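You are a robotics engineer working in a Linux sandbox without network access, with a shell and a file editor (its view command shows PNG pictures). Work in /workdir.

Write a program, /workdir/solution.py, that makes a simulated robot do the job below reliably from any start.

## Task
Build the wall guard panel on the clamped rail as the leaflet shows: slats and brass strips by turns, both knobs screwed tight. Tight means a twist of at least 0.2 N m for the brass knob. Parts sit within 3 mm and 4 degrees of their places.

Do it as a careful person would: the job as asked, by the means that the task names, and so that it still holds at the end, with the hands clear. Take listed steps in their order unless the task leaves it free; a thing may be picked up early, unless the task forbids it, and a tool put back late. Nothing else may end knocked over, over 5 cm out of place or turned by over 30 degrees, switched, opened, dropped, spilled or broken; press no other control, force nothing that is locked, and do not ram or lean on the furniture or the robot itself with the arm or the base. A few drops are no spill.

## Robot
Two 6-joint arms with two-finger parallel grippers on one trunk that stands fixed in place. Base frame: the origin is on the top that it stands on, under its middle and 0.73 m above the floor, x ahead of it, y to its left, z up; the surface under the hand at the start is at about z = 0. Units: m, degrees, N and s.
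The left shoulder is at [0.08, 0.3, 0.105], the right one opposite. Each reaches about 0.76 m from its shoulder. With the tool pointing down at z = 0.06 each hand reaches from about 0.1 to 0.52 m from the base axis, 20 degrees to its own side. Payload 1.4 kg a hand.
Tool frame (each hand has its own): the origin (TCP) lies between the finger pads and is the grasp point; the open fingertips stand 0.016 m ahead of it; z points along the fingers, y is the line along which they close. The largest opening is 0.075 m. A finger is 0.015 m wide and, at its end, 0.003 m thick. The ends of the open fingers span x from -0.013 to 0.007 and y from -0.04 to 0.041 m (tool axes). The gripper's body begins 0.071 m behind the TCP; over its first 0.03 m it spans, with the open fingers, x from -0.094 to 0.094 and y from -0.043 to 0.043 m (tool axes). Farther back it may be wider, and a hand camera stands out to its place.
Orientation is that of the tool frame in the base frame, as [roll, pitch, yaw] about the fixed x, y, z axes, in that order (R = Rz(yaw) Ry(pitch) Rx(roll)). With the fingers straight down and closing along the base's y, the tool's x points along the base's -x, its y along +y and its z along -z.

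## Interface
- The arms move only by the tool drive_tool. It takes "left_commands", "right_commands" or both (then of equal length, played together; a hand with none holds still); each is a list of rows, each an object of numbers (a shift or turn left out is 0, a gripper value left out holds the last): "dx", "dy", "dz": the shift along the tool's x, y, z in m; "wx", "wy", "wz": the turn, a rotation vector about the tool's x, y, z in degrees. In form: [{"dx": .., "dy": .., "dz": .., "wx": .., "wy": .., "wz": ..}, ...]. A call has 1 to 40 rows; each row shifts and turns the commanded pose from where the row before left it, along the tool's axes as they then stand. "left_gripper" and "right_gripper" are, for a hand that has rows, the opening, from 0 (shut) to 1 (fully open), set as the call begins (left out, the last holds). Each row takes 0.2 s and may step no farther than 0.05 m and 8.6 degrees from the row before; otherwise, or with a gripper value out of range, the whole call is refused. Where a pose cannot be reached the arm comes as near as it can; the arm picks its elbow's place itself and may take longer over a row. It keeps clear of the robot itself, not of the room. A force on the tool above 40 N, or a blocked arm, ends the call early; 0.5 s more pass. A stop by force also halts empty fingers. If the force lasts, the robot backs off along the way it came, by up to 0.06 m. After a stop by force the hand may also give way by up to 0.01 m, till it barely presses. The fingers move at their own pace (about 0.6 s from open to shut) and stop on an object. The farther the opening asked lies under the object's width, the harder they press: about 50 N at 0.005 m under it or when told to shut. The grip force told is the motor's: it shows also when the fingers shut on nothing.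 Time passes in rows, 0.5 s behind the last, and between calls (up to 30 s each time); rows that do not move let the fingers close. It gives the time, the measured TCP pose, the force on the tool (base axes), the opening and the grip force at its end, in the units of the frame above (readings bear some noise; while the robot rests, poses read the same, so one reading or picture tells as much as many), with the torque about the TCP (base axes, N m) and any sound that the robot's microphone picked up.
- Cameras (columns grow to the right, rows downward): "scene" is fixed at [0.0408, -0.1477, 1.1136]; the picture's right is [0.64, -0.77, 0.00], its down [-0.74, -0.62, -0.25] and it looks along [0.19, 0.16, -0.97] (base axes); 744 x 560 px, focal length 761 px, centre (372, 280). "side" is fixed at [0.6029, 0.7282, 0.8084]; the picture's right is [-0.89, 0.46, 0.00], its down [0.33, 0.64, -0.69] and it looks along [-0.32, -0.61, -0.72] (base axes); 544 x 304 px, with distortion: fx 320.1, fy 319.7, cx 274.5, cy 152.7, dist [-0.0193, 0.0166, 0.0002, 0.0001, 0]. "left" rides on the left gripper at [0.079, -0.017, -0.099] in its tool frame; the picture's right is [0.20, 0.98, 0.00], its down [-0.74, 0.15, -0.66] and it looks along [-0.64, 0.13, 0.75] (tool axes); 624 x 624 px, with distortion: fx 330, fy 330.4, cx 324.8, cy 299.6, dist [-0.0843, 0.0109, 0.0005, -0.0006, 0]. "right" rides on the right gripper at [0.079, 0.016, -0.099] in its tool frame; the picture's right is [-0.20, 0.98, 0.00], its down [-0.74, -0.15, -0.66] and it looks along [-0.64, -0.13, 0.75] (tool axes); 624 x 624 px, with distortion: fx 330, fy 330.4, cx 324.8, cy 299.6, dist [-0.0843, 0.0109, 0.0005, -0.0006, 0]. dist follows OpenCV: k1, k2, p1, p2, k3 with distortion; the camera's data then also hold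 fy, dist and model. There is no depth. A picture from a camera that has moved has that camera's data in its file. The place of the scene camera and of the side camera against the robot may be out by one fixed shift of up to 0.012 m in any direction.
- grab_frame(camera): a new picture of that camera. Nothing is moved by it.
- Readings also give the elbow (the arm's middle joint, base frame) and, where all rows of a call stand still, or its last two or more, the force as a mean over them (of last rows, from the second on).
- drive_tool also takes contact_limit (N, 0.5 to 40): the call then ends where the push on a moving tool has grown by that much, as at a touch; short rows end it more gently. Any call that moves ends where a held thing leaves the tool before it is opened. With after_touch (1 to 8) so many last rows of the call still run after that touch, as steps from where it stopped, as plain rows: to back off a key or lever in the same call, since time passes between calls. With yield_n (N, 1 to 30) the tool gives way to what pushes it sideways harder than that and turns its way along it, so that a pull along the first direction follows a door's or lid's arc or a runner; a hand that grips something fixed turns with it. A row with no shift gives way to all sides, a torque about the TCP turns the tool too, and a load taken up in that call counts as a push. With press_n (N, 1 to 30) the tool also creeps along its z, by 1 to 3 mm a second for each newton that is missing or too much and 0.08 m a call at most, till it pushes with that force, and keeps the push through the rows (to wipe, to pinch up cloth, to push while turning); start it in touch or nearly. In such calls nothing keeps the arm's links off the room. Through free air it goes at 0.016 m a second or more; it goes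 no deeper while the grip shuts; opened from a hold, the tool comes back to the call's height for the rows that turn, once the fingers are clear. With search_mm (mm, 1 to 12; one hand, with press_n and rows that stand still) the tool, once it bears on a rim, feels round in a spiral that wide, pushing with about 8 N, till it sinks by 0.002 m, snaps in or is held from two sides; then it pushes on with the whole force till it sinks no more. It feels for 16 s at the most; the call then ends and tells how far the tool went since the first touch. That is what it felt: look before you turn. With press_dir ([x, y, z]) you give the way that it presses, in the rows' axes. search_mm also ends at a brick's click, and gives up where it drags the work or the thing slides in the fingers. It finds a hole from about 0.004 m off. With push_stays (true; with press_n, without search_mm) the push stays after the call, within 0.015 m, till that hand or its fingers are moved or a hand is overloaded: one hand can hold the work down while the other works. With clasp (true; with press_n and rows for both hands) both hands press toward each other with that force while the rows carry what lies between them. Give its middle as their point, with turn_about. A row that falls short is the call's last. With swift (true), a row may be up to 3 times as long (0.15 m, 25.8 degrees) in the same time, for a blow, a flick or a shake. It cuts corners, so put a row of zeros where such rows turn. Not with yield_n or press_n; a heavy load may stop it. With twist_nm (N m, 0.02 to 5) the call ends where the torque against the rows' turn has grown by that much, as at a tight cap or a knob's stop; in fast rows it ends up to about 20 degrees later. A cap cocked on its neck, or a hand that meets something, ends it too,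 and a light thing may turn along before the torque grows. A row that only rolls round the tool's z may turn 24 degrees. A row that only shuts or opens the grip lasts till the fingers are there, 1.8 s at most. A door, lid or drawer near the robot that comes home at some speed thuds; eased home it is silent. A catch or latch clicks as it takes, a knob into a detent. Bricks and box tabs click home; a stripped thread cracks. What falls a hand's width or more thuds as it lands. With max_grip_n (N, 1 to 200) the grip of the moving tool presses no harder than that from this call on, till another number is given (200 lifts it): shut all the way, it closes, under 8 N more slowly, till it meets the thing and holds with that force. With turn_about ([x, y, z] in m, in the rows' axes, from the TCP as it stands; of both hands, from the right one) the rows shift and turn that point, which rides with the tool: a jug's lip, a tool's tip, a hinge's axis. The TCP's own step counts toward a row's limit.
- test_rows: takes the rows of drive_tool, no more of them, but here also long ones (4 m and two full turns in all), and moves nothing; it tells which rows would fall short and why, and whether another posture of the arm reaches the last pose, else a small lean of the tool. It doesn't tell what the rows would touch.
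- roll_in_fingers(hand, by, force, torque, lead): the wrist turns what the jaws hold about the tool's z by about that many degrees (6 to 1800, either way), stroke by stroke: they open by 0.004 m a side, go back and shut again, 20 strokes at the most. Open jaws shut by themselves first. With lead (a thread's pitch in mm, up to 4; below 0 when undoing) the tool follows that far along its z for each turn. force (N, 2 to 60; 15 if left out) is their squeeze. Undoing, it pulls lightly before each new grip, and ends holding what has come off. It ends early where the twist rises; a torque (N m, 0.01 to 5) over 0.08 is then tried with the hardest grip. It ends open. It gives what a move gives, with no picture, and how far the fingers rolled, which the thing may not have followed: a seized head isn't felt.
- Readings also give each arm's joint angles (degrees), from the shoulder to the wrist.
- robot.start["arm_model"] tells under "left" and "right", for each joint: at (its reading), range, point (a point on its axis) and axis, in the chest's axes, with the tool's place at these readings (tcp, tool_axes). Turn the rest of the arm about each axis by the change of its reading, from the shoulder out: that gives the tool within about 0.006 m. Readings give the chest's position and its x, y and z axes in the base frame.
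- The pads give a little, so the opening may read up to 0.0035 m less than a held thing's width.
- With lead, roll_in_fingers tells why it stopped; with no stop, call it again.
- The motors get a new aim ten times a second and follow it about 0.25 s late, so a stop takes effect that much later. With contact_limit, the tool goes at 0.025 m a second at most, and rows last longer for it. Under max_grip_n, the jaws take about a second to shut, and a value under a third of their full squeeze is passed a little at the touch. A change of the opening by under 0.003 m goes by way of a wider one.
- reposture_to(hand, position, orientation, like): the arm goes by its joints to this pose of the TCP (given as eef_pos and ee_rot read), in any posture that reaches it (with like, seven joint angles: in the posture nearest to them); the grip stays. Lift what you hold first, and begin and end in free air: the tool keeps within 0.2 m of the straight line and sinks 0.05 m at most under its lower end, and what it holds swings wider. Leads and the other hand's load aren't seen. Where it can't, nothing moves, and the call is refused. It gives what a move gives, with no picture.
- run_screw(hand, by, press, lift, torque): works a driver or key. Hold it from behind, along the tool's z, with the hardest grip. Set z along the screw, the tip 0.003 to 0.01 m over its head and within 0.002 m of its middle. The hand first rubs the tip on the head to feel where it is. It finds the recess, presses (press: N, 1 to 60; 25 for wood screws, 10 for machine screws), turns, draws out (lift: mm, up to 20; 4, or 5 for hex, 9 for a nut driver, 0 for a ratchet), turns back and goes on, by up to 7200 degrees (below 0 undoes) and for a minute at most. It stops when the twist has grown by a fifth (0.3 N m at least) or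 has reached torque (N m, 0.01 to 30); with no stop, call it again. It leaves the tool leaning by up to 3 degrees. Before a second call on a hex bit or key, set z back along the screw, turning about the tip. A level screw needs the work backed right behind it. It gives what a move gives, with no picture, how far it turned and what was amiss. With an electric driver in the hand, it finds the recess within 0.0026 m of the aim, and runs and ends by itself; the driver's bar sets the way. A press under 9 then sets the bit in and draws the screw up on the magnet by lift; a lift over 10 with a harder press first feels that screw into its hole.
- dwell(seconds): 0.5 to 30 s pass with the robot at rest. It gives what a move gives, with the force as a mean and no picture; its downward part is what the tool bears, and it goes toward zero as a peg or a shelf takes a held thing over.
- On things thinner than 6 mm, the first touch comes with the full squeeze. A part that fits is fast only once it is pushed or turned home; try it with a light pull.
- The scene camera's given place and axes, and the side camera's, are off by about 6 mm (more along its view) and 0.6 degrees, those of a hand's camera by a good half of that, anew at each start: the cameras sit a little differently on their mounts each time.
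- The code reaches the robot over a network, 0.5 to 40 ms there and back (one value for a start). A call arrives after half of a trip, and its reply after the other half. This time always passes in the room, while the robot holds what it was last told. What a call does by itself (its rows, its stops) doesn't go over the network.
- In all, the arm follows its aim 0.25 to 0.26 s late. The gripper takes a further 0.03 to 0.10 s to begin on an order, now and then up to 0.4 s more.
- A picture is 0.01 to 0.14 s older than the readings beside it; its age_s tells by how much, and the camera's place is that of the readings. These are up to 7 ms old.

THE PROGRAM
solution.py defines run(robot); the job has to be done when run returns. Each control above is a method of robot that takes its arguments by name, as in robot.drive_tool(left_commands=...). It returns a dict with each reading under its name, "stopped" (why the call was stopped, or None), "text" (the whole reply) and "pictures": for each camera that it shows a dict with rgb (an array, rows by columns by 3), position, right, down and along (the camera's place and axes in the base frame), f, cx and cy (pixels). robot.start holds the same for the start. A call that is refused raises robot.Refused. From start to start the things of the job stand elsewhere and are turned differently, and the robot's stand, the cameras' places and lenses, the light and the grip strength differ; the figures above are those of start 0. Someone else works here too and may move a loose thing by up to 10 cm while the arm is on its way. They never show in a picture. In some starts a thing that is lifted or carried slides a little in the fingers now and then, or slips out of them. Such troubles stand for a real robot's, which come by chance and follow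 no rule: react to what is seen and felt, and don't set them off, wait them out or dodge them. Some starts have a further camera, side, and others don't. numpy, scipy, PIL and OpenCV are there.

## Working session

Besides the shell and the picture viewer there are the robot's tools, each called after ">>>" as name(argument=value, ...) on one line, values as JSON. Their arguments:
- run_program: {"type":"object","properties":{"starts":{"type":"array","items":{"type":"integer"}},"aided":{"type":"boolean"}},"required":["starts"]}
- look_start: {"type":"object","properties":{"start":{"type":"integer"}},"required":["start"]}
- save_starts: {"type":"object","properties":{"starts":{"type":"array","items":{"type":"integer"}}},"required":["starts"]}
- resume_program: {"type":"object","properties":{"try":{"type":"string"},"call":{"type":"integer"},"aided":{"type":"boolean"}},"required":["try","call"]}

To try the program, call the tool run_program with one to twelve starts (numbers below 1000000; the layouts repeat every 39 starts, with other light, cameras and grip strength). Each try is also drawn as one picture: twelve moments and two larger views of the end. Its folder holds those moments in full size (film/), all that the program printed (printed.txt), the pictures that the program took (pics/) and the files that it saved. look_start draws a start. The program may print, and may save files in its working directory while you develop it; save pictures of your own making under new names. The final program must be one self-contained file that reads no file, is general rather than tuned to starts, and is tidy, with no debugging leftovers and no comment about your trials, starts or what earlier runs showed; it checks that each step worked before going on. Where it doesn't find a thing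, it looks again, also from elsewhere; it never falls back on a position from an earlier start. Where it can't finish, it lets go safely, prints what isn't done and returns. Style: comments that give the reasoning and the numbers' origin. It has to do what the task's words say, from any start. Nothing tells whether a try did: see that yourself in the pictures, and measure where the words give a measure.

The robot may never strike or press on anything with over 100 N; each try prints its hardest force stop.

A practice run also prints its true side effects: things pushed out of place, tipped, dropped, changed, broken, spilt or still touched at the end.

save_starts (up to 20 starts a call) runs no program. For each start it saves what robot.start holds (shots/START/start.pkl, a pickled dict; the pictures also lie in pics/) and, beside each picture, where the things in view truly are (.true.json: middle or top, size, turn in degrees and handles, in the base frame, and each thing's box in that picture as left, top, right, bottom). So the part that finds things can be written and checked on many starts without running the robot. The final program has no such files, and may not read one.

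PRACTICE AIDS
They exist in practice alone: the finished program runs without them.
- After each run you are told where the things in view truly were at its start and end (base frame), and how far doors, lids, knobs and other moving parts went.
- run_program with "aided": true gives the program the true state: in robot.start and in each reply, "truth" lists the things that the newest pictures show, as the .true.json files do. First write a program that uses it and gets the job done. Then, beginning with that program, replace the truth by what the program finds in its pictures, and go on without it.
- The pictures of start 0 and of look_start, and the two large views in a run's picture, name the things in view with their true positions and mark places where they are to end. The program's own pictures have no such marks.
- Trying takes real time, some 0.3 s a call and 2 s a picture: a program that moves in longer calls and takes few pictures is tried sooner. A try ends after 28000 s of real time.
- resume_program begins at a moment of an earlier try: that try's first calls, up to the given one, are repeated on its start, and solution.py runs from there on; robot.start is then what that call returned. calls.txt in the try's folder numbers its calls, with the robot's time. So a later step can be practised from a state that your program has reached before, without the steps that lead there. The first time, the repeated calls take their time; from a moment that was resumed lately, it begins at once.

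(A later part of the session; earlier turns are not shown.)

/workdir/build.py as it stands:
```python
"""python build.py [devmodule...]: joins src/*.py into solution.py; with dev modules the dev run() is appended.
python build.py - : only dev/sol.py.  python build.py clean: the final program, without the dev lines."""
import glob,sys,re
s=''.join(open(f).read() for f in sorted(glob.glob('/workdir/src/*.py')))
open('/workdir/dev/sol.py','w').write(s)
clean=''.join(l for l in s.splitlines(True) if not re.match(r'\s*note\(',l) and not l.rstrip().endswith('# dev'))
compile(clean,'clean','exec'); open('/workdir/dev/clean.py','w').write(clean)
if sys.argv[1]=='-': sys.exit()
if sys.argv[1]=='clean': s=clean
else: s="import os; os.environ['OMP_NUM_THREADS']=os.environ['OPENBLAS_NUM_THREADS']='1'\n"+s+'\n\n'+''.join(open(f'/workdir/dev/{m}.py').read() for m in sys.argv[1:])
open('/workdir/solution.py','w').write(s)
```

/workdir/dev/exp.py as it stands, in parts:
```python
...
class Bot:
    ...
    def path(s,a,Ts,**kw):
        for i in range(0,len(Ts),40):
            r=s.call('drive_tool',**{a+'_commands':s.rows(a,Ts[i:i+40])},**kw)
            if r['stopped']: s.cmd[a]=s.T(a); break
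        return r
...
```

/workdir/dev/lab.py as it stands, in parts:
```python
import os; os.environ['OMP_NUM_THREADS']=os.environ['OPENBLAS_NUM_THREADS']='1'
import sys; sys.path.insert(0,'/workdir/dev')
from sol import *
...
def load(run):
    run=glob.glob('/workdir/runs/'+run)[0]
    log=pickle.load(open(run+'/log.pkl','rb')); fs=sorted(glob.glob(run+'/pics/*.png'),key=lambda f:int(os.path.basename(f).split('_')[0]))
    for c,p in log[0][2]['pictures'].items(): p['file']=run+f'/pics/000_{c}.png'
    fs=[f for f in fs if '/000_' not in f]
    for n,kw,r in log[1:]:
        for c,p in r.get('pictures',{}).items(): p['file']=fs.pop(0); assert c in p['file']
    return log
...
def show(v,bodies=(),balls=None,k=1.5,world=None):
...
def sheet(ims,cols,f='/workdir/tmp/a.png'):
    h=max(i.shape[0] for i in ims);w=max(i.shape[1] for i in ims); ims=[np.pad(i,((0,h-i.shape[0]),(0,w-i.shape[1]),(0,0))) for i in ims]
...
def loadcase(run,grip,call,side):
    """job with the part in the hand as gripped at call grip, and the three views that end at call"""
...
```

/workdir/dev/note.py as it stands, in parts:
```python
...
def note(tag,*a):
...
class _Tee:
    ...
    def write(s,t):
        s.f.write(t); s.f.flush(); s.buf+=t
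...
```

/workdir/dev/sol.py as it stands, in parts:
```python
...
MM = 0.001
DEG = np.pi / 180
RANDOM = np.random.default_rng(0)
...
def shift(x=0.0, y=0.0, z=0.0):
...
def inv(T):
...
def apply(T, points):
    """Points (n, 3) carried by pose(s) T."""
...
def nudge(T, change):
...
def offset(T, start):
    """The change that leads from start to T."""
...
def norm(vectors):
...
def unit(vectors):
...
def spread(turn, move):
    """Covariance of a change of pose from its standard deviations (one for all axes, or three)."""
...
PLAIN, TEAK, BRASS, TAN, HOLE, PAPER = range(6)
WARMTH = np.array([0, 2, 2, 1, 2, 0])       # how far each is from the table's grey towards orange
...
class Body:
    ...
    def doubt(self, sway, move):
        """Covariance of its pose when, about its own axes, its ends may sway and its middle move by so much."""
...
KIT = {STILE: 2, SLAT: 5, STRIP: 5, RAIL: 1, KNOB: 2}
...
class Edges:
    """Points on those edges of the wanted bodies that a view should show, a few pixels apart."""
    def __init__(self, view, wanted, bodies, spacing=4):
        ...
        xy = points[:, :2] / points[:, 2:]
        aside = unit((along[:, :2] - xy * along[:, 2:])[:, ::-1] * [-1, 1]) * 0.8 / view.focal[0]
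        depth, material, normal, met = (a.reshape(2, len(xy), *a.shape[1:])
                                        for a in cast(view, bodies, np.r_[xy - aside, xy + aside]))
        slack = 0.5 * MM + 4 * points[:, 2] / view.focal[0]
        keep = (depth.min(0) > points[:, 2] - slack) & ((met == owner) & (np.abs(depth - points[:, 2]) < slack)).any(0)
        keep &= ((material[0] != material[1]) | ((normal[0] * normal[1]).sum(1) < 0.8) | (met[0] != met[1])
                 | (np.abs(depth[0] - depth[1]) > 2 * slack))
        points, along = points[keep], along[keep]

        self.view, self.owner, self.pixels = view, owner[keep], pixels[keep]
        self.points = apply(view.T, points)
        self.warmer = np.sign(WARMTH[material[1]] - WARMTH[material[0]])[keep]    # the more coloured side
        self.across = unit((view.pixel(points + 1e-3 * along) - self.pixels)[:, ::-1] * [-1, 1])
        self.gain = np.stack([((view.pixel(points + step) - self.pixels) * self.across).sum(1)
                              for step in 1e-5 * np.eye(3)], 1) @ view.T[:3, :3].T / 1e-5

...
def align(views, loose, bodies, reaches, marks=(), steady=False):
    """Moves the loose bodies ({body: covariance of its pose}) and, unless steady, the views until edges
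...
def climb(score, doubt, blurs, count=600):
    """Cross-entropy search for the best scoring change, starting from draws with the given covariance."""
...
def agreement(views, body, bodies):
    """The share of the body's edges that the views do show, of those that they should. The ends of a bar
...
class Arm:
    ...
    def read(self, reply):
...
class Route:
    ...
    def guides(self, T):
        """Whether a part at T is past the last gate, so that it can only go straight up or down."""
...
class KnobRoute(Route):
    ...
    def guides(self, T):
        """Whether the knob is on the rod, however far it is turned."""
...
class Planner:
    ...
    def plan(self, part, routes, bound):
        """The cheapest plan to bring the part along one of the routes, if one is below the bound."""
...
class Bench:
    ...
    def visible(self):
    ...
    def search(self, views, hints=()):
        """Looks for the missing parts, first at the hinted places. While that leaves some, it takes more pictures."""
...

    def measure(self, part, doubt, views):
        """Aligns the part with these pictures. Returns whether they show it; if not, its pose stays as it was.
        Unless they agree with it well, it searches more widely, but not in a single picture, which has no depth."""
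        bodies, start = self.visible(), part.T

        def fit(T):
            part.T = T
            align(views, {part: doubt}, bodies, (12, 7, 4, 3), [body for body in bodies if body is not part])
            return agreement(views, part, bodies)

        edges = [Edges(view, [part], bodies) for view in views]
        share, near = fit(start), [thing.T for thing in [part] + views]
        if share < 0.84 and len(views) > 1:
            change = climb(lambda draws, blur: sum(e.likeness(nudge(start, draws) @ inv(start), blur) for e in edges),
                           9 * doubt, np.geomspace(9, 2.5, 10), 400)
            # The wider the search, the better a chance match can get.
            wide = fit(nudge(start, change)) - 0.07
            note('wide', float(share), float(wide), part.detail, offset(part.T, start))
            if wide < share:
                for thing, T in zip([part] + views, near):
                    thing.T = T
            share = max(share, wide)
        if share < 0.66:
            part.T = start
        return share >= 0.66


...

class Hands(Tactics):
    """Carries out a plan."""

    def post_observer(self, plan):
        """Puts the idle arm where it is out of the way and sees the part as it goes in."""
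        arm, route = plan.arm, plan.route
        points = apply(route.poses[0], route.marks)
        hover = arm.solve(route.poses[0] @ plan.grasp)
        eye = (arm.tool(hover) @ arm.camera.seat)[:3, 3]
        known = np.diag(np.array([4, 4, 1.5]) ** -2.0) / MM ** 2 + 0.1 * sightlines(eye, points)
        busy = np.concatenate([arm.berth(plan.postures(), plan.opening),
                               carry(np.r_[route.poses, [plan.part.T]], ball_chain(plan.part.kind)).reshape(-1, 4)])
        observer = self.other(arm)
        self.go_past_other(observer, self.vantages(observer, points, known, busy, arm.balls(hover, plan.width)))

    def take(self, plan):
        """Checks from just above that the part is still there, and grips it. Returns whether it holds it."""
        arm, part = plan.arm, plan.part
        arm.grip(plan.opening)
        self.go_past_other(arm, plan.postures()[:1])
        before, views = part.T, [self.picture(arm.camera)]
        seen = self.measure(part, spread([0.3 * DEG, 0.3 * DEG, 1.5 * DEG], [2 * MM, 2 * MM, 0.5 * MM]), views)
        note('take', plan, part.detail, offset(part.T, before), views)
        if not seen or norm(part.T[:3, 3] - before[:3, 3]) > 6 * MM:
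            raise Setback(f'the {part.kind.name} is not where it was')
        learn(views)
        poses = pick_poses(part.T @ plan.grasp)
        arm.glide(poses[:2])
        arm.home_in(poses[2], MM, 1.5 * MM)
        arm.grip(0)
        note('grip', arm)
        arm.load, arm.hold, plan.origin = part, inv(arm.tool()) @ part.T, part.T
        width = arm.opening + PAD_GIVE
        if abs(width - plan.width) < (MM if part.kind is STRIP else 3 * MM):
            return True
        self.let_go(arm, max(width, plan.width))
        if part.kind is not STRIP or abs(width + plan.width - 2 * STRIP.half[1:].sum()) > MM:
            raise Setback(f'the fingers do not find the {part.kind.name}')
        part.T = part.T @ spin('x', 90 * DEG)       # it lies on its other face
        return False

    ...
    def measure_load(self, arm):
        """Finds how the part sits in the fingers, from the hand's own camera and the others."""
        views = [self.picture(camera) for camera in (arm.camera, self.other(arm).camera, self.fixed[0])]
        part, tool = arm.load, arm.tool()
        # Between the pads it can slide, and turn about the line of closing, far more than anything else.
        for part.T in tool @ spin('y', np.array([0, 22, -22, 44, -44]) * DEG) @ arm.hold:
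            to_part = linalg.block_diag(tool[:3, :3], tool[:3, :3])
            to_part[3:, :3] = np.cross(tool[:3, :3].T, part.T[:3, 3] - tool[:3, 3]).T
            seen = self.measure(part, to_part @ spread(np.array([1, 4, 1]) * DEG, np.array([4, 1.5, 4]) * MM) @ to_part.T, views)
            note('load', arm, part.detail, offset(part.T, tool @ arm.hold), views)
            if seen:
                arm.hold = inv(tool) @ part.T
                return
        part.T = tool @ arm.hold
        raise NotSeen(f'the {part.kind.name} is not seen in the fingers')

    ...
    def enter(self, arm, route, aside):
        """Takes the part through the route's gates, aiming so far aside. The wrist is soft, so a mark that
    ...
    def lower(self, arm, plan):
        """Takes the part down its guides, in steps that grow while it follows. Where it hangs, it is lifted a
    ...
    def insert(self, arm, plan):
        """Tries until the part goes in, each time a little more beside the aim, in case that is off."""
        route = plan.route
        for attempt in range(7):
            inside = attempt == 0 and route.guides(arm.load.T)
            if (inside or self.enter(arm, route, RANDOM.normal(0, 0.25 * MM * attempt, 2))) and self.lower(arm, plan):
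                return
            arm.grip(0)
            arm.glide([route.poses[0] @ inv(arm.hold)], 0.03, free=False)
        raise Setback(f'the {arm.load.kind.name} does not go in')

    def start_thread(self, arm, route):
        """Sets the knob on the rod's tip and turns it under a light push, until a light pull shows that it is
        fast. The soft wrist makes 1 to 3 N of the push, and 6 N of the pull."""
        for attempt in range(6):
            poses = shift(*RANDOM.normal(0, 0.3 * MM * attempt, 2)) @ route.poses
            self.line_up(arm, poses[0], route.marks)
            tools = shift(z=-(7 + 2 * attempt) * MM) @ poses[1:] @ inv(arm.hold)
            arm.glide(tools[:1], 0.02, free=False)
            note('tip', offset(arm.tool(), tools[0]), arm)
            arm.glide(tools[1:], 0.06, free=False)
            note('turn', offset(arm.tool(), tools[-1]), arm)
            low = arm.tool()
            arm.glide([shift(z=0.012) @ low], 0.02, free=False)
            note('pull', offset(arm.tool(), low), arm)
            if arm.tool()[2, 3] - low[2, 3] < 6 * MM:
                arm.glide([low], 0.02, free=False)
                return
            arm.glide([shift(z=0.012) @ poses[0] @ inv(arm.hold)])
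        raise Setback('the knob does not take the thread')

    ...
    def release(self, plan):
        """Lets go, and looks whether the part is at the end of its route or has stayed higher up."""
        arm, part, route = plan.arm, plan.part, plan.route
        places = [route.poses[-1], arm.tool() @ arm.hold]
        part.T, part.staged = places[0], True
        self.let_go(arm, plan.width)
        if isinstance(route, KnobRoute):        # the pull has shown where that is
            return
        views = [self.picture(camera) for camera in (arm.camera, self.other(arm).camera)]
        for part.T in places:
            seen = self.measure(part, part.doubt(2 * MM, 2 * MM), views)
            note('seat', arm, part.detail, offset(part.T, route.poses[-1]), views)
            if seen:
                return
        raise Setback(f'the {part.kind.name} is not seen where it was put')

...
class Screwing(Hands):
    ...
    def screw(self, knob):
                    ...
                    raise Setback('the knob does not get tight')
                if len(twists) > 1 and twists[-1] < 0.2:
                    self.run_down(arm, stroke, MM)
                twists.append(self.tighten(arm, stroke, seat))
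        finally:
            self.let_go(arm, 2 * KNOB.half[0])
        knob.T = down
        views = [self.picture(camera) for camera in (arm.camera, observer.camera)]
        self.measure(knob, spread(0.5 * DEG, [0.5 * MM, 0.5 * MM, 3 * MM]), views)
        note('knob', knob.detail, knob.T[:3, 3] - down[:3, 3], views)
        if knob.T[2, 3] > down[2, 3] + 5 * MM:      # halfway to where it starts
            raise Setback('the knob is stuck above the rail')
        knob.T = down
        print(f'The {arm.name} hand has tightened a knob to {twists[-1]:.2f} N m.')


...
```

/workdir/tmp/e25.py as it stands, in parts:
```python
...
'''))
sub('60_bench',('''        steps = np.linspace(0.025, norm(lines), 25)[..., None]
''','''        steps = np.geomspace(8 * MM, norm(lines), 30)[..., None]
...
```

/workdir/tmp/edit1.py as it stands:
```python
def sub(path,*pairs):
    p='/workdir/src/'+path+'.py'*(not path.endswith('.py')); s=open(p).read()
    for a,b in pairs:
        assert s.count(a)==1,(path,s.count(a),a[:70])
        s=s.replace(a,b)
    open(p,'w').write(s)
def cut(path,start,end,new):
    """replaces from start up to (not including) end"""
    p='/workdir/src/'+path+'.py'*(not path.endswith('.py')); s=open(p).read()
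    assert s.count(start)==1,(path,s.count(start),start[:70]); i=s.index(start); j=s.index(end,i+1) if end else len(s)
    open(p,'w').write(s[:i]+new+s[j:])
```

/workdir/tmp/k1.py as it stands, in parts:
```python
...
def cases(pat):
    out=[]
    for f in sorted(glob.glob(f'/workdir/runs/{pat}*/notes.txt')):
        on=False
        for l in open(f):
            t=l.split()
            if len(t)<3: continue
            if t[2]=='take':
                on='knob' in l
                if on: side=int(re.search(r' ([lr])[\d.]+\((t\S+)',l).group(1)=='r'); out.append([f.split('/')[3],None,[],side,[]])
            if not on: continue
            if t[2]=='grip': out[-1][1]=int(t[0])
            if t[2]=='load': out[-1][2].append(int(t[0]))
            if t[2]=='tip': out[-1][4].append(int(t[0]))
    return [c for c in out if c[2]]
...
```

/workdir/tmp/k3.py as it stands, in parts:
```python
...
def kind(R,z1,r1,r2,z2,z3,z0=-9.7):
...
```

View /workdir/tmp/a.png

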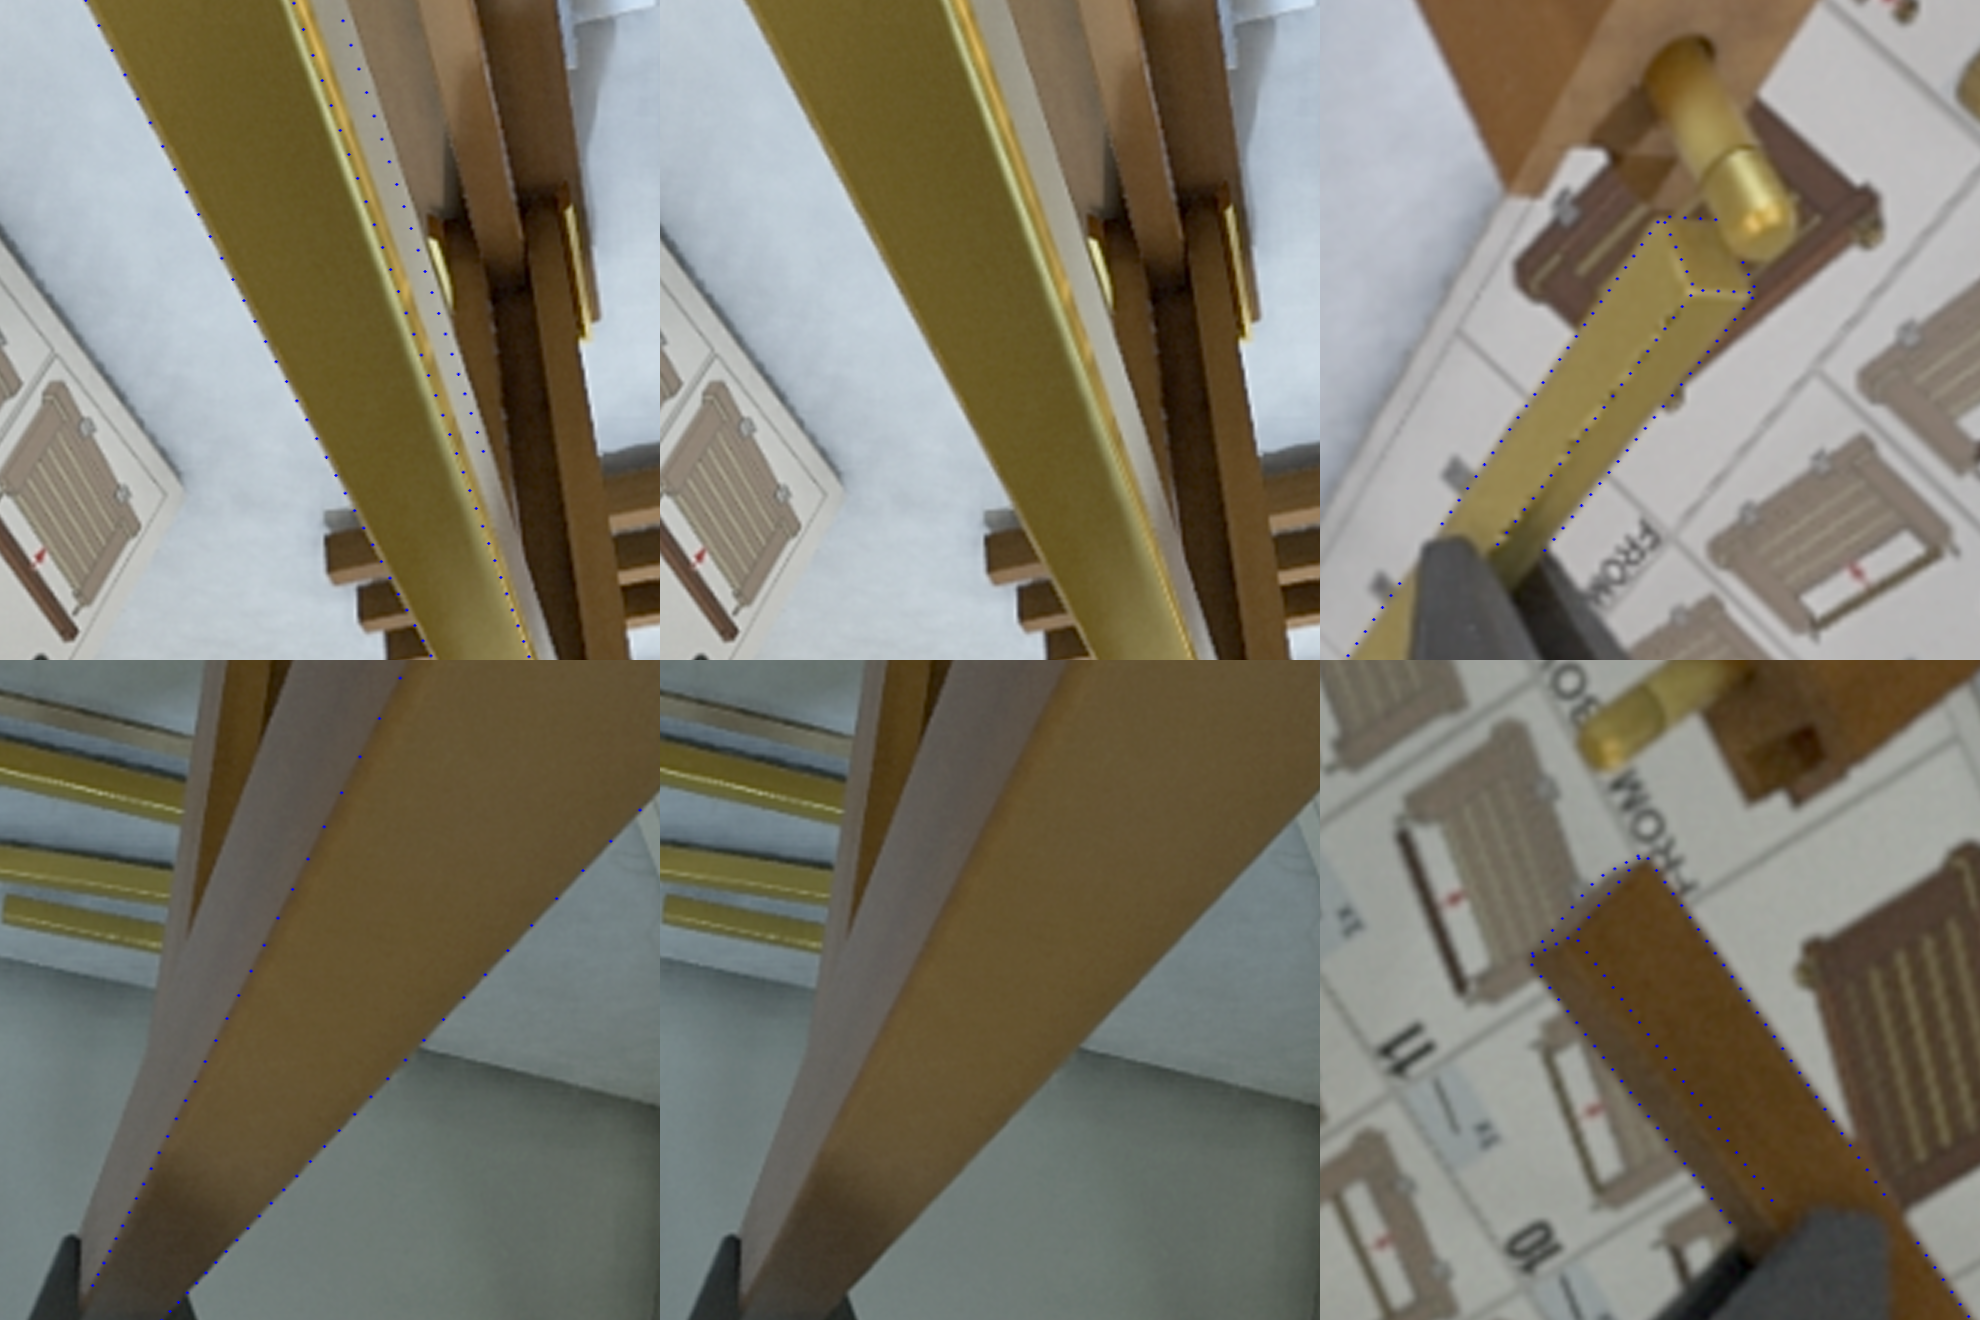

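```bash
cd /workdir; cp dev/sol.py tmp/sol_before.py; python - <<'E'
import sys; sys.path.insert(0,'/workdir/tmp')
from edit1 import *
sub('30_vision',('''        self.warmer = np.sign(WARMTH[material[1]] - WARMTH[material[0]])[keep]    # the more coloured side
''','''        # Which side is the more coloured one. Teak that is seen at a glancing angle mirrors the room, and is grey.
        glancing = (material == TEAK) & (np.abs(normal @ view.T[:3, :3] * unit(np.c_[xy, np.ones(len(xy))])).sum(-1) < 0.2)
        self.warmer = (np.sign(WARMTH[material[1]] - WARMTH[material[0]]) * ~glancing.any(0))[keep]
'''.replace('np.abs(normal @ view.T[:3, :3] * unit(np.c_[xy, np.ones(len(xy))])).sum(-1)','np.abs((normal * rays).sum(-1))').replace('        glancing =','        rays = unit(points_all @ view.T[:3, :3].T)\n        glancing =')))
s=open('src/30_vision.py').read()
s=s.replace("        rays = unit(points_all @ view.T[:3, :3].T)\n","")
s=s.replace("""        points, along = points[keep], along[keep]
""","""        # Teak that is seen at a glancing angle mirrors the room, and looks as grey as the table.
        glancing = (material == TEAK) & (np.abs((normal @ view.T[:3, :3] * unit(points)).sum(-1)) < 0.2)
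        warmer = np.sign(WARMTH[material[1]] - WARMTH[material[0]]) * ~glancing.any(0)      # the more coloured side
        points, along = points[keep], along[keep]
""")
i=s.index("        # Which side is the more coloured one."); j=s.index("        self.across = ")
s=s[:i]+s[j:]
s=s.replace("self.view, self.owner, self.pixels = view, owner[keep], pixels[keep]","self.view, self.owner, self.pixels, self.warmer = view, owner[keep], pixels[keep], warmer[keep]")
open('src/30_vision.py','w').write(s)
sub('60_bench',('''    def measure(self, part, doubt, views):
        """Aligns the part with these pictures. Returns whether they show it; if not, its pose stays as it was.
        Unless they agree with it well, it searches more widely, but not in a single picture, which has no depth."""
''','''    def measure(self, part, doubt, views, wider=None):
        """Aligns the part with these pictures. Returns whether they show it; if not, its pose stays as it was.
        Unless they agree with it well, it is also searched for within the wider covariance, if one is given."""
'''),('if share < 0.84 and len(views) > 1:','if share < 0.84 and wider is not None:'),('9 * doubt, np.geomspace','wider, np.geomspace'))
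sub('70_job',('''            seen = self.measure(part, to_part @ spread(np.array([1, 4, 1]) * DEG, np.array([4, 1.5, 4]) * MM) @ to_part.T, views)
''','''            near, wider = (to_part @ spread(np.array(turn) * DEG, np.array(move) * MM) @ to_part.T
                           for turn, move in (([0.7, 4, 0.7], [4, 1.5, 4]), ([0.3, 12, 0.3], [12, 1.5, 12])))
            seen = self.measure(part, near, views, wider)
'''),('seen = self.measure(part, part.doubt(2 * MM, 2 * MM), views)','seen = self.measure(part, part.doubt(2 * MM, 2 * MM), views, part.doubt(6 * MM, 6 * MM))'),
('''        self.measure(knob, spread(0.5 * DEG, [0.5 * MM, 0.5 * MM, 3 * MM]), views)
''','''        doubt = spread(0.5 * DEG, [0.5 * MM, 0.5 * MM, 3 * MM])
        self.measure(knob, doubt, views, 9 * doubt)
'''))
E
python build.py -; sed -n '/^class Edges/,/def slopes/p' src/30_vision.py | tail -22; python tmp/z3.py
cat > tmp/m1.py <<'E'
import sys; sys.path.insert(0,'/workdir/dev')
if sys.argv[1]=='old':
    import importlib.util; sp=importlib.util.spec_from_file_location('sol','/workdir/tmp/sol_before.py'); m=importlib.util.module_from_spec(sp); sys.modules['sol']=m; sp.loader.exec_module(m)
from lab import *
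import re,functools,lab
lab.load=functools.lru_cache(1)(lab.load)
out={}
for f in sorted(glob.glob('/workdir/runs/025*/notes.txt')):
    run=f.split('/')[3]; first=False
    for l in open(f):
        t=l.split()
        if len(t)<3: continue
        if t[2]=='take': side=int(re.search(r' ([lr])[\d.]+\((t\S+)',l).group(1)=='r')
        if t[2]=='grip': g=int(t[0]); n=0
        if t[2]=='load' and n<2:
            n+=1; c=int(t[0]); N=[]; sol.note=lambda t,*a:N.append((t,a))
            try:
                job,arm,V,log=loadcase(run,g,c,side); it=iter(V); job.picture=lambda cam:next(it); h=arm.hold; job.measure_load(arm)
                d=offset(arm.hold,h)/np.repeat([DEG,MM],3); out[run,c]=(arm.load.kind.name,d,arm.load.detail,[t for t,a in N],arm.load.T)
            except Exception as e: out[run,c]=(repr(e),)
pickle.dump(out,open(f'/workdir/tmp/m1_{sys.argv[1]}.pkl','wb'))
E
(python tmp/m1.py old & python tmp/m1.py new; wait) 2>&1 | tail
```

```text
        # A ray to either side tells whether the edge is hidden, and what differs across it.
        xy = points[:, :2] / points[:, 2:]
        aside = unit((along[:, :2] - xy * along[:, 2:])[:, ::-1] * [-1, 1]) * 0.8 / view.focal[0]
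        depth, material, normal, met = (a.reshape(2, len(xy), *a.shape[1:])
                                        for a in cast(view, bodies, np.r_[xy - aside, xy + aside]))
        slack = 0.5 * MM + 4 * points[:, 2] / view.focal[0]
        keep = (depth.min(0) > points[:, 2] - slack) & ((met == owner) & (np.abs(depth - points[:, 2]) < slack)).any(0)
        keep &= ((material[0] != material[1]) | ((normal[0] * normal[1]).sum(1) < 0.8) | (met[0] != met[1])
                 | (np.abs(depth[0] - depth[1]) > 2 * slack))
        # Teak that is seen at a glancing angle mirrors the room, and looks as grey as the table.
        glancing = (material == TEAK) & (np.abs((normal @ view.T[:3, :3] * unit(points)).sum(-1)) < 0.2)
        warmer = np.sign(WARMTH[material[1]] - WARMTH[material[0]]) * ~glancing.any(0)      # the more coloured side
        points, along = points[keep], along[keep]

        self.view, self.owner, self.pixels, self.warmer = view, owner[keep], pixels[keep], warmer[keep]
        self.points = apply(view.T, points)
        self.across = unit((view.pixel(points + 1e-3 * along) - self.pixels)[:, ::-1] * [-1, 1])
        self.gain = np.stack([((view.pixel(points + step) - self.pixels) * self.across).sum(1)
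                              for step in 1e-5 * np.eye(3)], 1) @ view.T[:3, :3].T / 1e-5

    def slopes(self, origin):
wide 0.8016421071402736 0.732070438064178 0.80/233 e0.94/16 [ 0.27 -0.06  0.05 -1.02  1.64 -0.06]
load 0.80/233 e0.94/16 [ 0.31  0.16  0.1  -1.07  1.74  0.01]
wide 0.7008498196787663 0.8773940884880695 0.95/293 e0.85/23 [-4.12 -0.81  0.83 -0.6  -1.82 -2.72]
load 0.95/293 e0.85/23 [-4.12 -0.81  0.83 -0.6  -1.82 -2.72]
```

```bash
cd /workdir; cat > tmp/m2.py <<'E'
import sys; sys.path.insert(0,'/workdir/dev')
from lab import *
A,B=(pickle.load(open(f'/workdir/tmp/m1_{w}.pkl','rb')) for w in('old','new'))
S=[]
for k in A:
    a,b=A[k],B[k]
    if len(a)==1 or len(b)==1: print(k,a[:3],b[:3]); continue
    K={x.name:x for x in KIT}[a[0]]; d=norm(apply(a[4],K.corners)-apply(b[4],K.corners)).max()/MM; S.append((float(a[2][:4]),float(b[2][:4]),d))
    if d>.8 or float(b[2][:4])<.8: print(k,a[0],'%.1f'%d,a[1].round(1),a[2],len(a[3]),'|',b[1].round(1),b[2],len(b[3]))
S=np.array(S); print(len(S),S.mean(0),np.percentile(S,[0,5,25,50],axis=0))
E
python tmp/m2.py
```

```text
('025_start80', 94) stile 0.1 [ 0.5  0.3  0.  -1.4 -0.5 -0.5] 0.69/352 e0.50/58 2 | [ 0.3  0.3 -0.  -1.4 -0.5 -0.6] 0.64/326 e0.77/87 2
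('025_start80', 801) slat 5.3 [-1.1  0.9 -0.1  1.6 -1.4 -1.6] 0.65/424 e0.43/72 2 | [-0.8  0.   0.1 -2.5 -1.9 -0.4] 0.89/393 e0.82/66 2
('025_start80', 808) slat 6.4 [-0.9 -0.1  0.7 -1.8 -0.1  5.1] 0.65/396 e0.61/48 2 | [-1.2  0.8  0.3 -2.8 -2.2  1.5] 0.93/450 e0.79/74 2
('025_start84', 261) brass strip 2.7 [ 4.6  0.  -2.7 -2.4  1.7 -0. ] 0.92/205 e0.91/14 2 | [-0.2 -0.3  0.  -1.5  1.1  1. ] 0.77/225 e0.93/14 2
('025_start84', 699) brass strip 1.4 [-0.2  0.3  0.9 -2.4 -0.   2.8] 0.84/305 e0.70/41 2 | [ 0.5  0.6  0.7 -2.2 -0.2  2.9] 0.90/333 e0.84/56 2
('025_start85', 124) stile 0.0 [-0.1  0.3  0.1 -2.6 -1.5 -1.6] 0.62/459 e0.73/78 2 | [-0.1  0.3  0.1 -2.6 -1.5 -1.6] 0.60/422 e0.76/77 2
('025_start85', 369) slat 6.2 [-10.9  -3.8   9.    2.5   2.2   4. ] 0.78/266 e0.74/24 2 | [-1.1 -4.1  0.   0.8 -0.6  3.2] 0.95/293 e0.85/23 2
('025_start85', 932) slat 3.6 [-12.4   0.6  -0.9   2.5   1.4  -0.1] 0.96/429 e0.96/36 2 | [-0.4  0.5  0.1  2.8  0.6 -1.3] 0.85/435 e0.65/37 2
('025_start85', 941) slat 4.3 [-11.9   0.8  -0.9   1.    0.9  -1.2] 0.97/429 e0.98/32 2 | [-0.2  1.6 -0.1  1.8  0.2 -1.2] 0.82/434 e0.73/35 2
('025_start95', 647) brass strip 1.0 [-1.8 -0.   1.5 -0.9  0.7  0.3] 0.79/357 e0.85/108 2 | [-0.2  0.2  0.1 -0.7  0.6  0.3] 0.81/349 e0.57/86 2
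134 [0.9  0.9  0.38] [[0.62 0.6  0.01]
 [0.79 0.82 0.03]
 [0.87 0.88 0.06]
 [0.91 0.91 0.11]]
```

```bash
cd /workdir; awk '$1>=915 && $1<=960' runs/025_start85/notes.txt | cut -c1-230; cat > tmp/z5.py <<'E'
import sys; sys.path.insert(0,'/workdir/dev')
from lab import *
sol.note=lambda t,*a:print(t,*[np.r_[x[:3]/DEG,x[3:]/MM] if isinstance(x,np.ndarray) else x for x in a if isinstance(x,(str,float,np.ndarray))])
ims=[]
for run,g,c,s in eval(sys.argv[1]):
    job,arm,V,log=loadcase(run,g,c,s); it=iter(V); job.picture=lambda cam:next(it)
    job.measure_load(arm)
    ims+=[show(V[0],[arm.load],world=job.visible(),k=1.3),show(V[1],[arm.load],world=job.visible(),k=1.3)]
sheet(ims,2)
E
grep -n " grip " runs/025_start85/notes.txt | awk '{print $1}' | tr '\n' ' '; grep " grip " runs/025_start80/notes.txt | head -3 | cut -c1-100;  grep " take " runs/025_start80/notes.txt | head -3 | cut -c1-100; grep " take " runs/025_start85/notes.txt | head -3 | cut -c1-100
```

```text
 919 1960s take  slat [-22. 319.  13.] l8.0(t18/90 u0 w18 fall13) 0.95/206 e0.98/6 [ 0.   0.1  0.   0.1 -0.5  0.5] l1.0
 924 1969s grip  l w17.9 g51 F[0.3 0.2 0. ] T[ 2 -3 -2]
 932 1984s wide  0.83 0.89 0.96/430 e0.96/36 [  0.  -11.5   1.   -0.2   2.6   1.7]
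 932 1984s load  l w17.7 g51 F[-1.   0.4 -0.1] T[-2  1 -2] 0.96/430 e0.96/36 [  0.  -11.5   1.   -0.2   2.6   1.7] l1.6 r0.2 s9.9
 941 1997s load  l w17.7 g51 F[ 0.4 -0.3 -1.1] T[-2  0 -3] 0.97/430 e0.98/32 [ 0.  -0.7  0.1 -1.1 -1.9 -0.2] l1.0 r0.1 s9.3
 941 1997s lined [-1.4 -1.8 -0.3 -1.1 -1.8 -1.1]
 947 2008s entry [-0.4 -0.3 -0.1 -0.   0.1  1.6] l w17.7 g52 F[ 0.   1.7 -0.2] T[ 0  3 -3]
 948 2010s entry [-0.3  0.1 -0.1  0.3 -1.1 -0.3] l w17.7 g51 F[ 1.1 -1.  -0.4] T[-5  1  1]
 949 2013s entry [-0.3 -0.2 -0.   0.7 -0.4 -0.2] l w17.7 g51 F[-1.3  0.3 -0.2] T[2 1 1]
 952 2013s load  l w17.7 g51 F[-1.3  0.3 -0.2] T[2 1 1] 0.96/440 e0.92/24 [-0.  -0.1  0.2  0.1 -0.2  0.5] l1.1 r0.1 s8.9
 952 2013s in    [ 0.1 -0.6 -0.4  1.  -0.6  0.9]
 953 2016s down  [-0.3 -0.3  0.1  0.1 -0.4  3.5] l w17.7 g51 F[ 0.4 -0.1  0.6] T[ 4  0 -2] 4.13 0
 954 2018s down  [-0.3 -0.2  0.  -0.6  0.2  2.7] l w17.7 g51 F[-0.5  0.1  0.2] T[0 1 0] 1.42 0
 958 2022s seat  l w27.6 g0 F[-0.1 -0.8  0. ] T[ 0  1 -1] 0.97/371 e1.00/2 [-0.1 -0.3  0.2 -0.6  0.3 -0.1] l1.1 r0.2
6: 12: 32: 50: 70: 78: 85: 105: 123: 142: 162: 170: 194: 204: 222: 238: 254: 270: 277: 285:1056 299:1092 319:1139 343:1286   88  225s grip  l w35.3 g54 F[ 0.7 -1.  -1.1] T[ 4 -2  1]
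 327  813s grip  l w35.3 g54 F[-0.8  0.2  0.7] T[-6  4  0]
 348  856s grip  r w35.3 g55 F[0.  0.2 1. ] T[-3  2  0]
  83  216s take  stile [ 76. -45.  75.] l1.0(t60/60 u2 w36 fall0) 0.95/183 e1.00/17 [ 0.1  0.  -0.3 
 125  320s take  stile [-185.   68.   76.] r1.9(t15/15 u12 w28 fall0) 0.94/237 e1.00/81 [-0.   0.   
 192  492s take  stile [-184.   68.   76.] l1.9(t5/5 u12 w28 fall0) 0.91/365 e0.97/64 [ 0.1 -0.1 -0.
  83  221s take  stile [ 48. -68.  31.] r2.0(t32/45 u3 w36 fall0) 0.92/242 e1.00/30 [ 0.1  0.1 -0.2 
 106  270s take  stile [-152. -180.   75.] l1.0(t60/60 u2 w36 fall0) 0.95/191 e1.00/18 [ 0.3 -0.1  0
 148  346s take  stile [-204.  206.   76.] r1.0(t60/60 u2 w36 fall0) 0.95/202 e1.00/38 [-0.   0.   0
```

```bash
cd /workdir; python - <<'E'
import sys; sys.path.insert(0,'/workdir/tmp')
from edit1 import *
sub('30_vision',('''        # Teak that is seen at a glancing angle mirrors the room, and looks as grey as the table.
        glancing = (material == TEAK) & (np''','''        # A face that is seen at a glancing angle mirrors the room, and looks as grey as the table.
        glancing = (material != PLAIN) & (np'''))
sub('70_job',('([0.3, 12, 0.3], [12, 1.5, 12])','([3, 12, 3], [12, 2, 12])'))
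sub('60_bench',('''            share = max(share, wide)
''','''            share = max(share, wide)
        part.share = share  # dev
'''))
E
python build.py -; sed -i 's/arm.load.detail,\[t for/("%.2f"%arm.load.share if hasattr(arm.load,"share") else arm.load.detail),[t for/' tmp/m1.py; time python tmp/m1.py new; python tmp/m2.py; grep " grip " runs/025*/notes.txt | awk '{print $5}' | sort -k1.2n | uniq -c | tr '\n' ' '
```

```text
('025_start80', 637) slat 0.9 [-0.2 -0.1  0.1 -4.1  0.7  0.4] 0.91/204 e1.00/20 1 | [-0.6  0.1 -0.1 -4.   0.6  0.3] 0.88 1
('025_start80', 674) brass strip 0.8 [ 0.4  0.1  0.4 -0.1 -0.7 -1.6] 0.86/294 e0.97/29 1 | [ 0.4  0.1  0.4 -0.6 -0.1 -1.4] 0.87 1
('025_start80', 801) slat 1.2 [-1.1  0.9 -0.1  1.6 -1.4 -1.6] 0.65/424 e0.43/72 2 | [-0.9  0.6 -0.1  1.1 -1.6 -1.8] 0.72 2
('025_start80', 808) slat 6.0 [-0.9 -0.1  0.7 -1.8 -0.1  5.1] 0.65/396 e0.61/48 2 | [-4.2  1.8  1.8 -1.9 -0.5  3.6] 0.80 2
('025_start84', 261) brass strip 2.0 [ 4.6  0.  -2.7 -2.4  1.7 -0. ] 0.92/205 e0.91/14 2 | [ 0.3  0.2 -0.1 -3.2  2.3 -0.3] 0.93 1
('025_start84', 699) brass strip 1.1 [-0.2  0.3  0.9 -2.4 -0.   2.8] 0.84/305 e0.70/41 2 | [ 0.3  0.4  0.7 -2.3  0.3  2.4] 0.91 1
('025_start85', 369) slat 0.8 [-10.9  -3.8   9.    2.5   2.2   4. ] 0.78/266 e0.74/24 2 | [-12.4  -3.8  10.4   2.7   2.5   4. ] 0.70 2
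('025_start85', 376) slat 2.4 [-1.5 -3.8  0.2  1.  -1.2  2.2] 0.91/179 e0.93/14 4 | [-3.  -3.2  0.8  1.  -1.3  1.4] 0.80 4
('025_start85', 941) slat 1.5 [-11.9   0.8  -0.9   1.    0.9  -1.2] 0.97/429 e0.98/32 2 | [-6.9  0.7 -0.4  0.8  0.6 -1.6] 0.82 2
('025_start95', 573) brass strip 0.9 [-0.1 -0.1  0.2 -2.1 -0.2  0.3] 0.90/237 e0.85/20 1 | [ 0.3 -0.   0.3 -2.  -0.1  0.1] 0.93 1
('025_start95', 647) brass strip 1.0 [-1.8 -0.   1.5 -0.9  0.7  0.3] 0.79/357 e0.85/108 2 | [-0.2  0.2  0.1 -0.7  0.6  0.3] 0.81 2
134 [0.9  0.91 0.28] [[0.62 0.7  0.01]
 [0.79 0.82 0.02]
 [0.87 0.88 0.06]
 [0.91 0.92 0.11]]
     32 l      37 r       1 w9.0       1 w25.1       2 w25.5       1 w25.8       2 w26.0       1 w31.5 
real	1m14.057s
user	1m13.318s
sys	0m0.600s
```

```bash
cd /workdir; python - <<'E'
import sys; sys.path.insert(0,'/workdir/tmp')
from edit1 import *
cut('60_bench','    def measure(self, part','','''    def measure(self, part, views, doubt, *wider):
        """Aligns the part with these pictures. Returns whether they show it; if not, its pose stays as it was.
        As long as they do not agree with it well, it is searched for within each of the wider covariances."""
        bodies, start = self.visible(), part.T
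        edges = [Edges(view, [part], bodies) for view in views]

        def fit(T):
            part.T = T
            align(views, {part: doubt}, bodies, (12, 7, 4, 3), [body for body in bodies if body is not part])
            return agreement(views, part, bodies), [thing.T for thing in [part] + views]

        def likeness(draws, blur):
            return sum(e.likeness(nudge(start, draws) @ inv(start), blur) for e in edges)

        share, best = fit(start)
        for reach in wider:
            if share < 0.84:
                found, poses = fit(nudge(start, climb(likeness, reach, np.geomspace(9, 2.5, 10), 400)))
                note('wide', float(share), float(found), part.detail, offset(part.T, start))
                if found - 0.07 > share:        # the wider the search, the better a chance match can get
                    share, best = found - 0.07, poses
        for thing, T in zip([part] + views, best):
            thing.T = T
        part.share = share  # dev
        if share < 0.66:
            part.T = start
        return share >= 0.66
''')
cut('70_job','            near, wider = (to_part','            note(\'load\'','''            seen = self.measure(part, views, *[to_part @ doubt @ to_part.T for doubt in self.IN_FINGERS])
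''')
sub('70_job',('''    """Carries out a plan."""
''','''    """Carries out a plan."""

    # Between the pads a part can slide, and turn about the line of closing, far more than anything else.
    # Only one that is held by its very edge can also roll. Covariances in the tool's axes, the likeliest first.
    IN_FINGERS = [spread(np.array(turn) * DEG, np.array(move) * MM) for turn, move in
                  (([0.7, 4, 0.7], [4, 1.5, 4]), ([0.3, 12, 0.3], [12, 1.5, 12]), ([4, 4, 4], [6, 3, 6]))]
'''),
('''        # Between the pads it can slide, and turn about the line of closing, far more than anything else.
''',''),
('self.measure(part, spread([0.3 * DEG, 0.3 * DEG, 1.5 * DEG], [2 * MM, 2 * MM, 0.5 * MM]), views)','self.measure(part, views, spread([0.3 * DEG, 0.3 * DEG, 1.5 * DEG], [2 * MM, 2 * MM, 0.5 * MM]))'),
('self.measure(part, part.doubt(2 * MM, 2 * MM), views, part.doubt(6 * MM, 6 * MM))','self.measure(part, views, part.doubt(2 * MM, 2 * MM), part.doubt(6 * MM, 6 * MM))'),
('self.measure(knob, doubt, views, 9 * doubt)','self.measure(knob, views, doubt, 9 * doubt)'))
E
python build.py -; time python tmp/m1.py new; python tmp/m2.py
```

```text
('025_start80', 637) slat 0.9 [-0.2 -0.1  0.1 -4.1  0.7  0.4] 0.91/204 e1.00/20 1 | [-0.6  0.1 -0.1 -4.   0.6  0.3] 0.88 1
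('025_start80', 674) brass strip 0.8 [ 0.4  0.1  0.4 -0.1 -0.7 -1.6] 0.86/294 e0.97/29 1 | [ 0.4  0.1  0.4 -0.6 -0.1 -1.4] 0.87 1
('025_start80', 801) slat 5.2 [-1.1  0.9 -0.1  1.6 -1.4 -1.6] 0.65/424 e0.43/72 2 | [-0.8  0.1  0.1 -2.4 -1.9 -0.3] 0.82 3
('025_start80', 808) slat 6.4 [-0.9 -0.1  0.7 -1.8 -0.1  5.1] 0.65/396 e0.61/48 2 | [-1.2  0.9  0.3 -2.8 -2.2  1.5] 0.86 2
('025_start84', 261) brass strip 2.0 [ 4.6  0.  -2.7 -2.4  1.7 -0. ] 0.92/205 e0.91/14 2 | [ 0.3  0.2 -0.1 -3.2  2.3 -0.3] 0.93 1
('025_start84', 699) brass strip 1.1 [-0.2  0.3  0.9 -2.4 -0.   2.8] 0.84/305 e0.70/41 2 | [ 0.3  0.4  0.7 -2.3  0.3  2.4] 0.91 1
('025_start85', 369) slat 6.2 [-10.9  -3.8   9.    2.5   2.2   4. ] 0.78/266 e0.74/24 2 | [-1.1 -4.1  0.   0.8 -0.6  3.2] 0.88 2
('025_start95', 573) brass strip 0.9 [-0.1 -0.1  0.2 -2.1 -0.2  0.3] 0.90/237 e0.85/20 1 | [ 0.3 -0.   0.3 -2.  -0.1  0.1] 0.93 1
('025_start95', 647) brass strip 1.0 [-1.8 -0.   1.5 -0.9  0.7  0.3] 0.79/357 e0.85/108 2 | [-0.2  0.2  0.1 -0.7  0.6  0.3] 0.81 3
134 [0.9  0.92 0.33] [[0.62 0.8  0.01]
 [0.79 0.83 0.02]
 [0.87 0.88 0.06]
 [0.91 0.92 0.1 ]]
real	1m21.458s
user	1m20.681s
sys	0m0.675s
```

```bash
cd /workdir; python - <<'E'
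import sys; sys.path.insert(0,'/workdir/tmp')
from edit1 import *
sub('70_job',('''class Hands(Tactics):
''','''def spiral(count):
    """Shifts (x, y) that spread evenly from the aim outward, about as far apart as a hole has play."""
    steps = np.arange(count)
    return 0.9 * MM * np.sqrt(steps)[:, None] * np.c_[np.cos(2.4 * steps), np.sin(2.4 * steps)]     # the golden angle


class Hands(Tactics):
'''),
('''        for attempt in range(7):
            inside = attempt == 0 and route.guides(arm.load.T)
            if (inside or self.enter(arm, route, RANDOM.normal(0, 0.25 * MM * attempt, 2))) and self.lower(arm, plan):
''','''        for attempt, aside in enumerate(np.r_[spiral(1), spiral(6)]):
            inside = attempt == 0 and route.guides(arm.load.T)
            if (inside or self.enter(arm, route, aside)) and self.lower(arm, plan):
'''),
('''        for attempt in range(6):
            poses = shift(*RANDOM.normal(0, 0.3 * MM * attempt, 2)) @ route.poses
''','''        for attempt, aside in enumerate(spiral(9)):
            poses = shift(*aside) @ route.poses
'''),('-(7 + 2 * attempt) * MM','-(7 + attempt) * MM'))
E
sed -i 's/LIMIT=6/LIMIT=20/' dev/x2.py; python build.py rec note x2; cat tmp/p1.py; cp -r src src_026
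```

```text
import sys; sys.path.insert(0,'/workdir/dev')
from lab import *
sol.note=lambda *a:None
def setup(s):
    arms,jig,room,P=world(s)
    J=Job.__new__(Job); J.arms,J.jig,J.furniture,J.parts=arms,jig,room,P
    if os.path.exists(f'/workdir/tmp/begin{s}.pkl'):
        S=pickle.load(open(f'/workdir/tmp/begin{s}.pkl','rb')); K={k.name:k for k in KIT}
        J.jig=Body(JIG,S['jig']); J.furnish(); J.parts=[Body(K[n],T) for n,T,_,_ in S['parts']]
        for a in arms: a.camera.errors=S['cams'][a.name][0]
    else:
        for t in truth(s):
            if t['name']=='brass knob':
                for b in P:
                    if b.kind is KNOB and norm(b.T[:3,3]-t['centre'])<.002:
                        side=np.sign(t['centre'][0]-FX[s][0]+.115) if t['centre'][0]-FX[s][0]<-.07 else np.sign(t['centre'][0]-FX[s][0])
                        b.T=shift(*t['centre'])@spin('y',side*t['tilt']*DEG)
    return J
if __name__=='__main__':
  for s in map(int,sys.argv[1:]):
    J=setup(s); t0=time.process_time(); o=[]
    def carry_out(p):
        o.append(describe(p) if p.route.builds else '{%s %s %s}'%(p.part.kind.name,((p.part.T[:3,3]-J.jig.T[:3,3])/MM).round(),describe(p)))
        p.part.T=p.route.poses[-1]; p.part.staged=True
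    J.carry_out=carry_out; J.look_again=lambda:None
    def screw(k):
        a,q=J.longest_stroke(k,shift(z=RAIL_TOP-k.T[2,3])@pose(J.jig.T[:3,:3],k.T[:3,3])); o.append(f'<{a.name[0]}{4*len(q)-4} t{np.arccos(-a.tool(q[0])[2,2])/DEG:.0f}>')
    J.screw=screw
    for _ in range(45):
        step=J.next_step()
        if not step: break
        try: J.advance(*step)
        except Setback as e:
            o.append(f'!!{e}'); L=J.loose(step[0]); b=L[0] if L else Body(step[0],np.eye(4)); b.T=step[1](J.arms[0])[0].poses[-1]
            if not L: J.parts.append(b)
    else: o.append('!!LOOP')
    short=lambda t:t if t[0] in '{!<' or float(t[1:].split('(')[0])>6.5 or 'fall' in t and int(t.split('fall')[1][:-1])>9 else t.split('(')[0]
    print(s,np.round(FX[s],2),' '.join(map(short,o)),f't{time.process_time()-t0:.0f}',flush=True)
```

```bash
cd /workdir; mkdir -p tmp/frozen; cp dev/sol.py dev/lab.py tmp/frozen/; sed "s#/workdir/dev')#/workdir/tmp/frozen')#" tmp/p1.py > tmp/frozen/p1.py; sed -i "s#sys.path.insert(0,'/workdir/dev')#sys.path.insert(0,'/workdir/tmp/frozen')#" tmp/frozen/lab.py; (nohup nice -n 19 python tmp/frozen/p1.py $(seq 0 38) > tmp/p1_026.txt 2>&1 &) ; echo started
```

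```text
started
```

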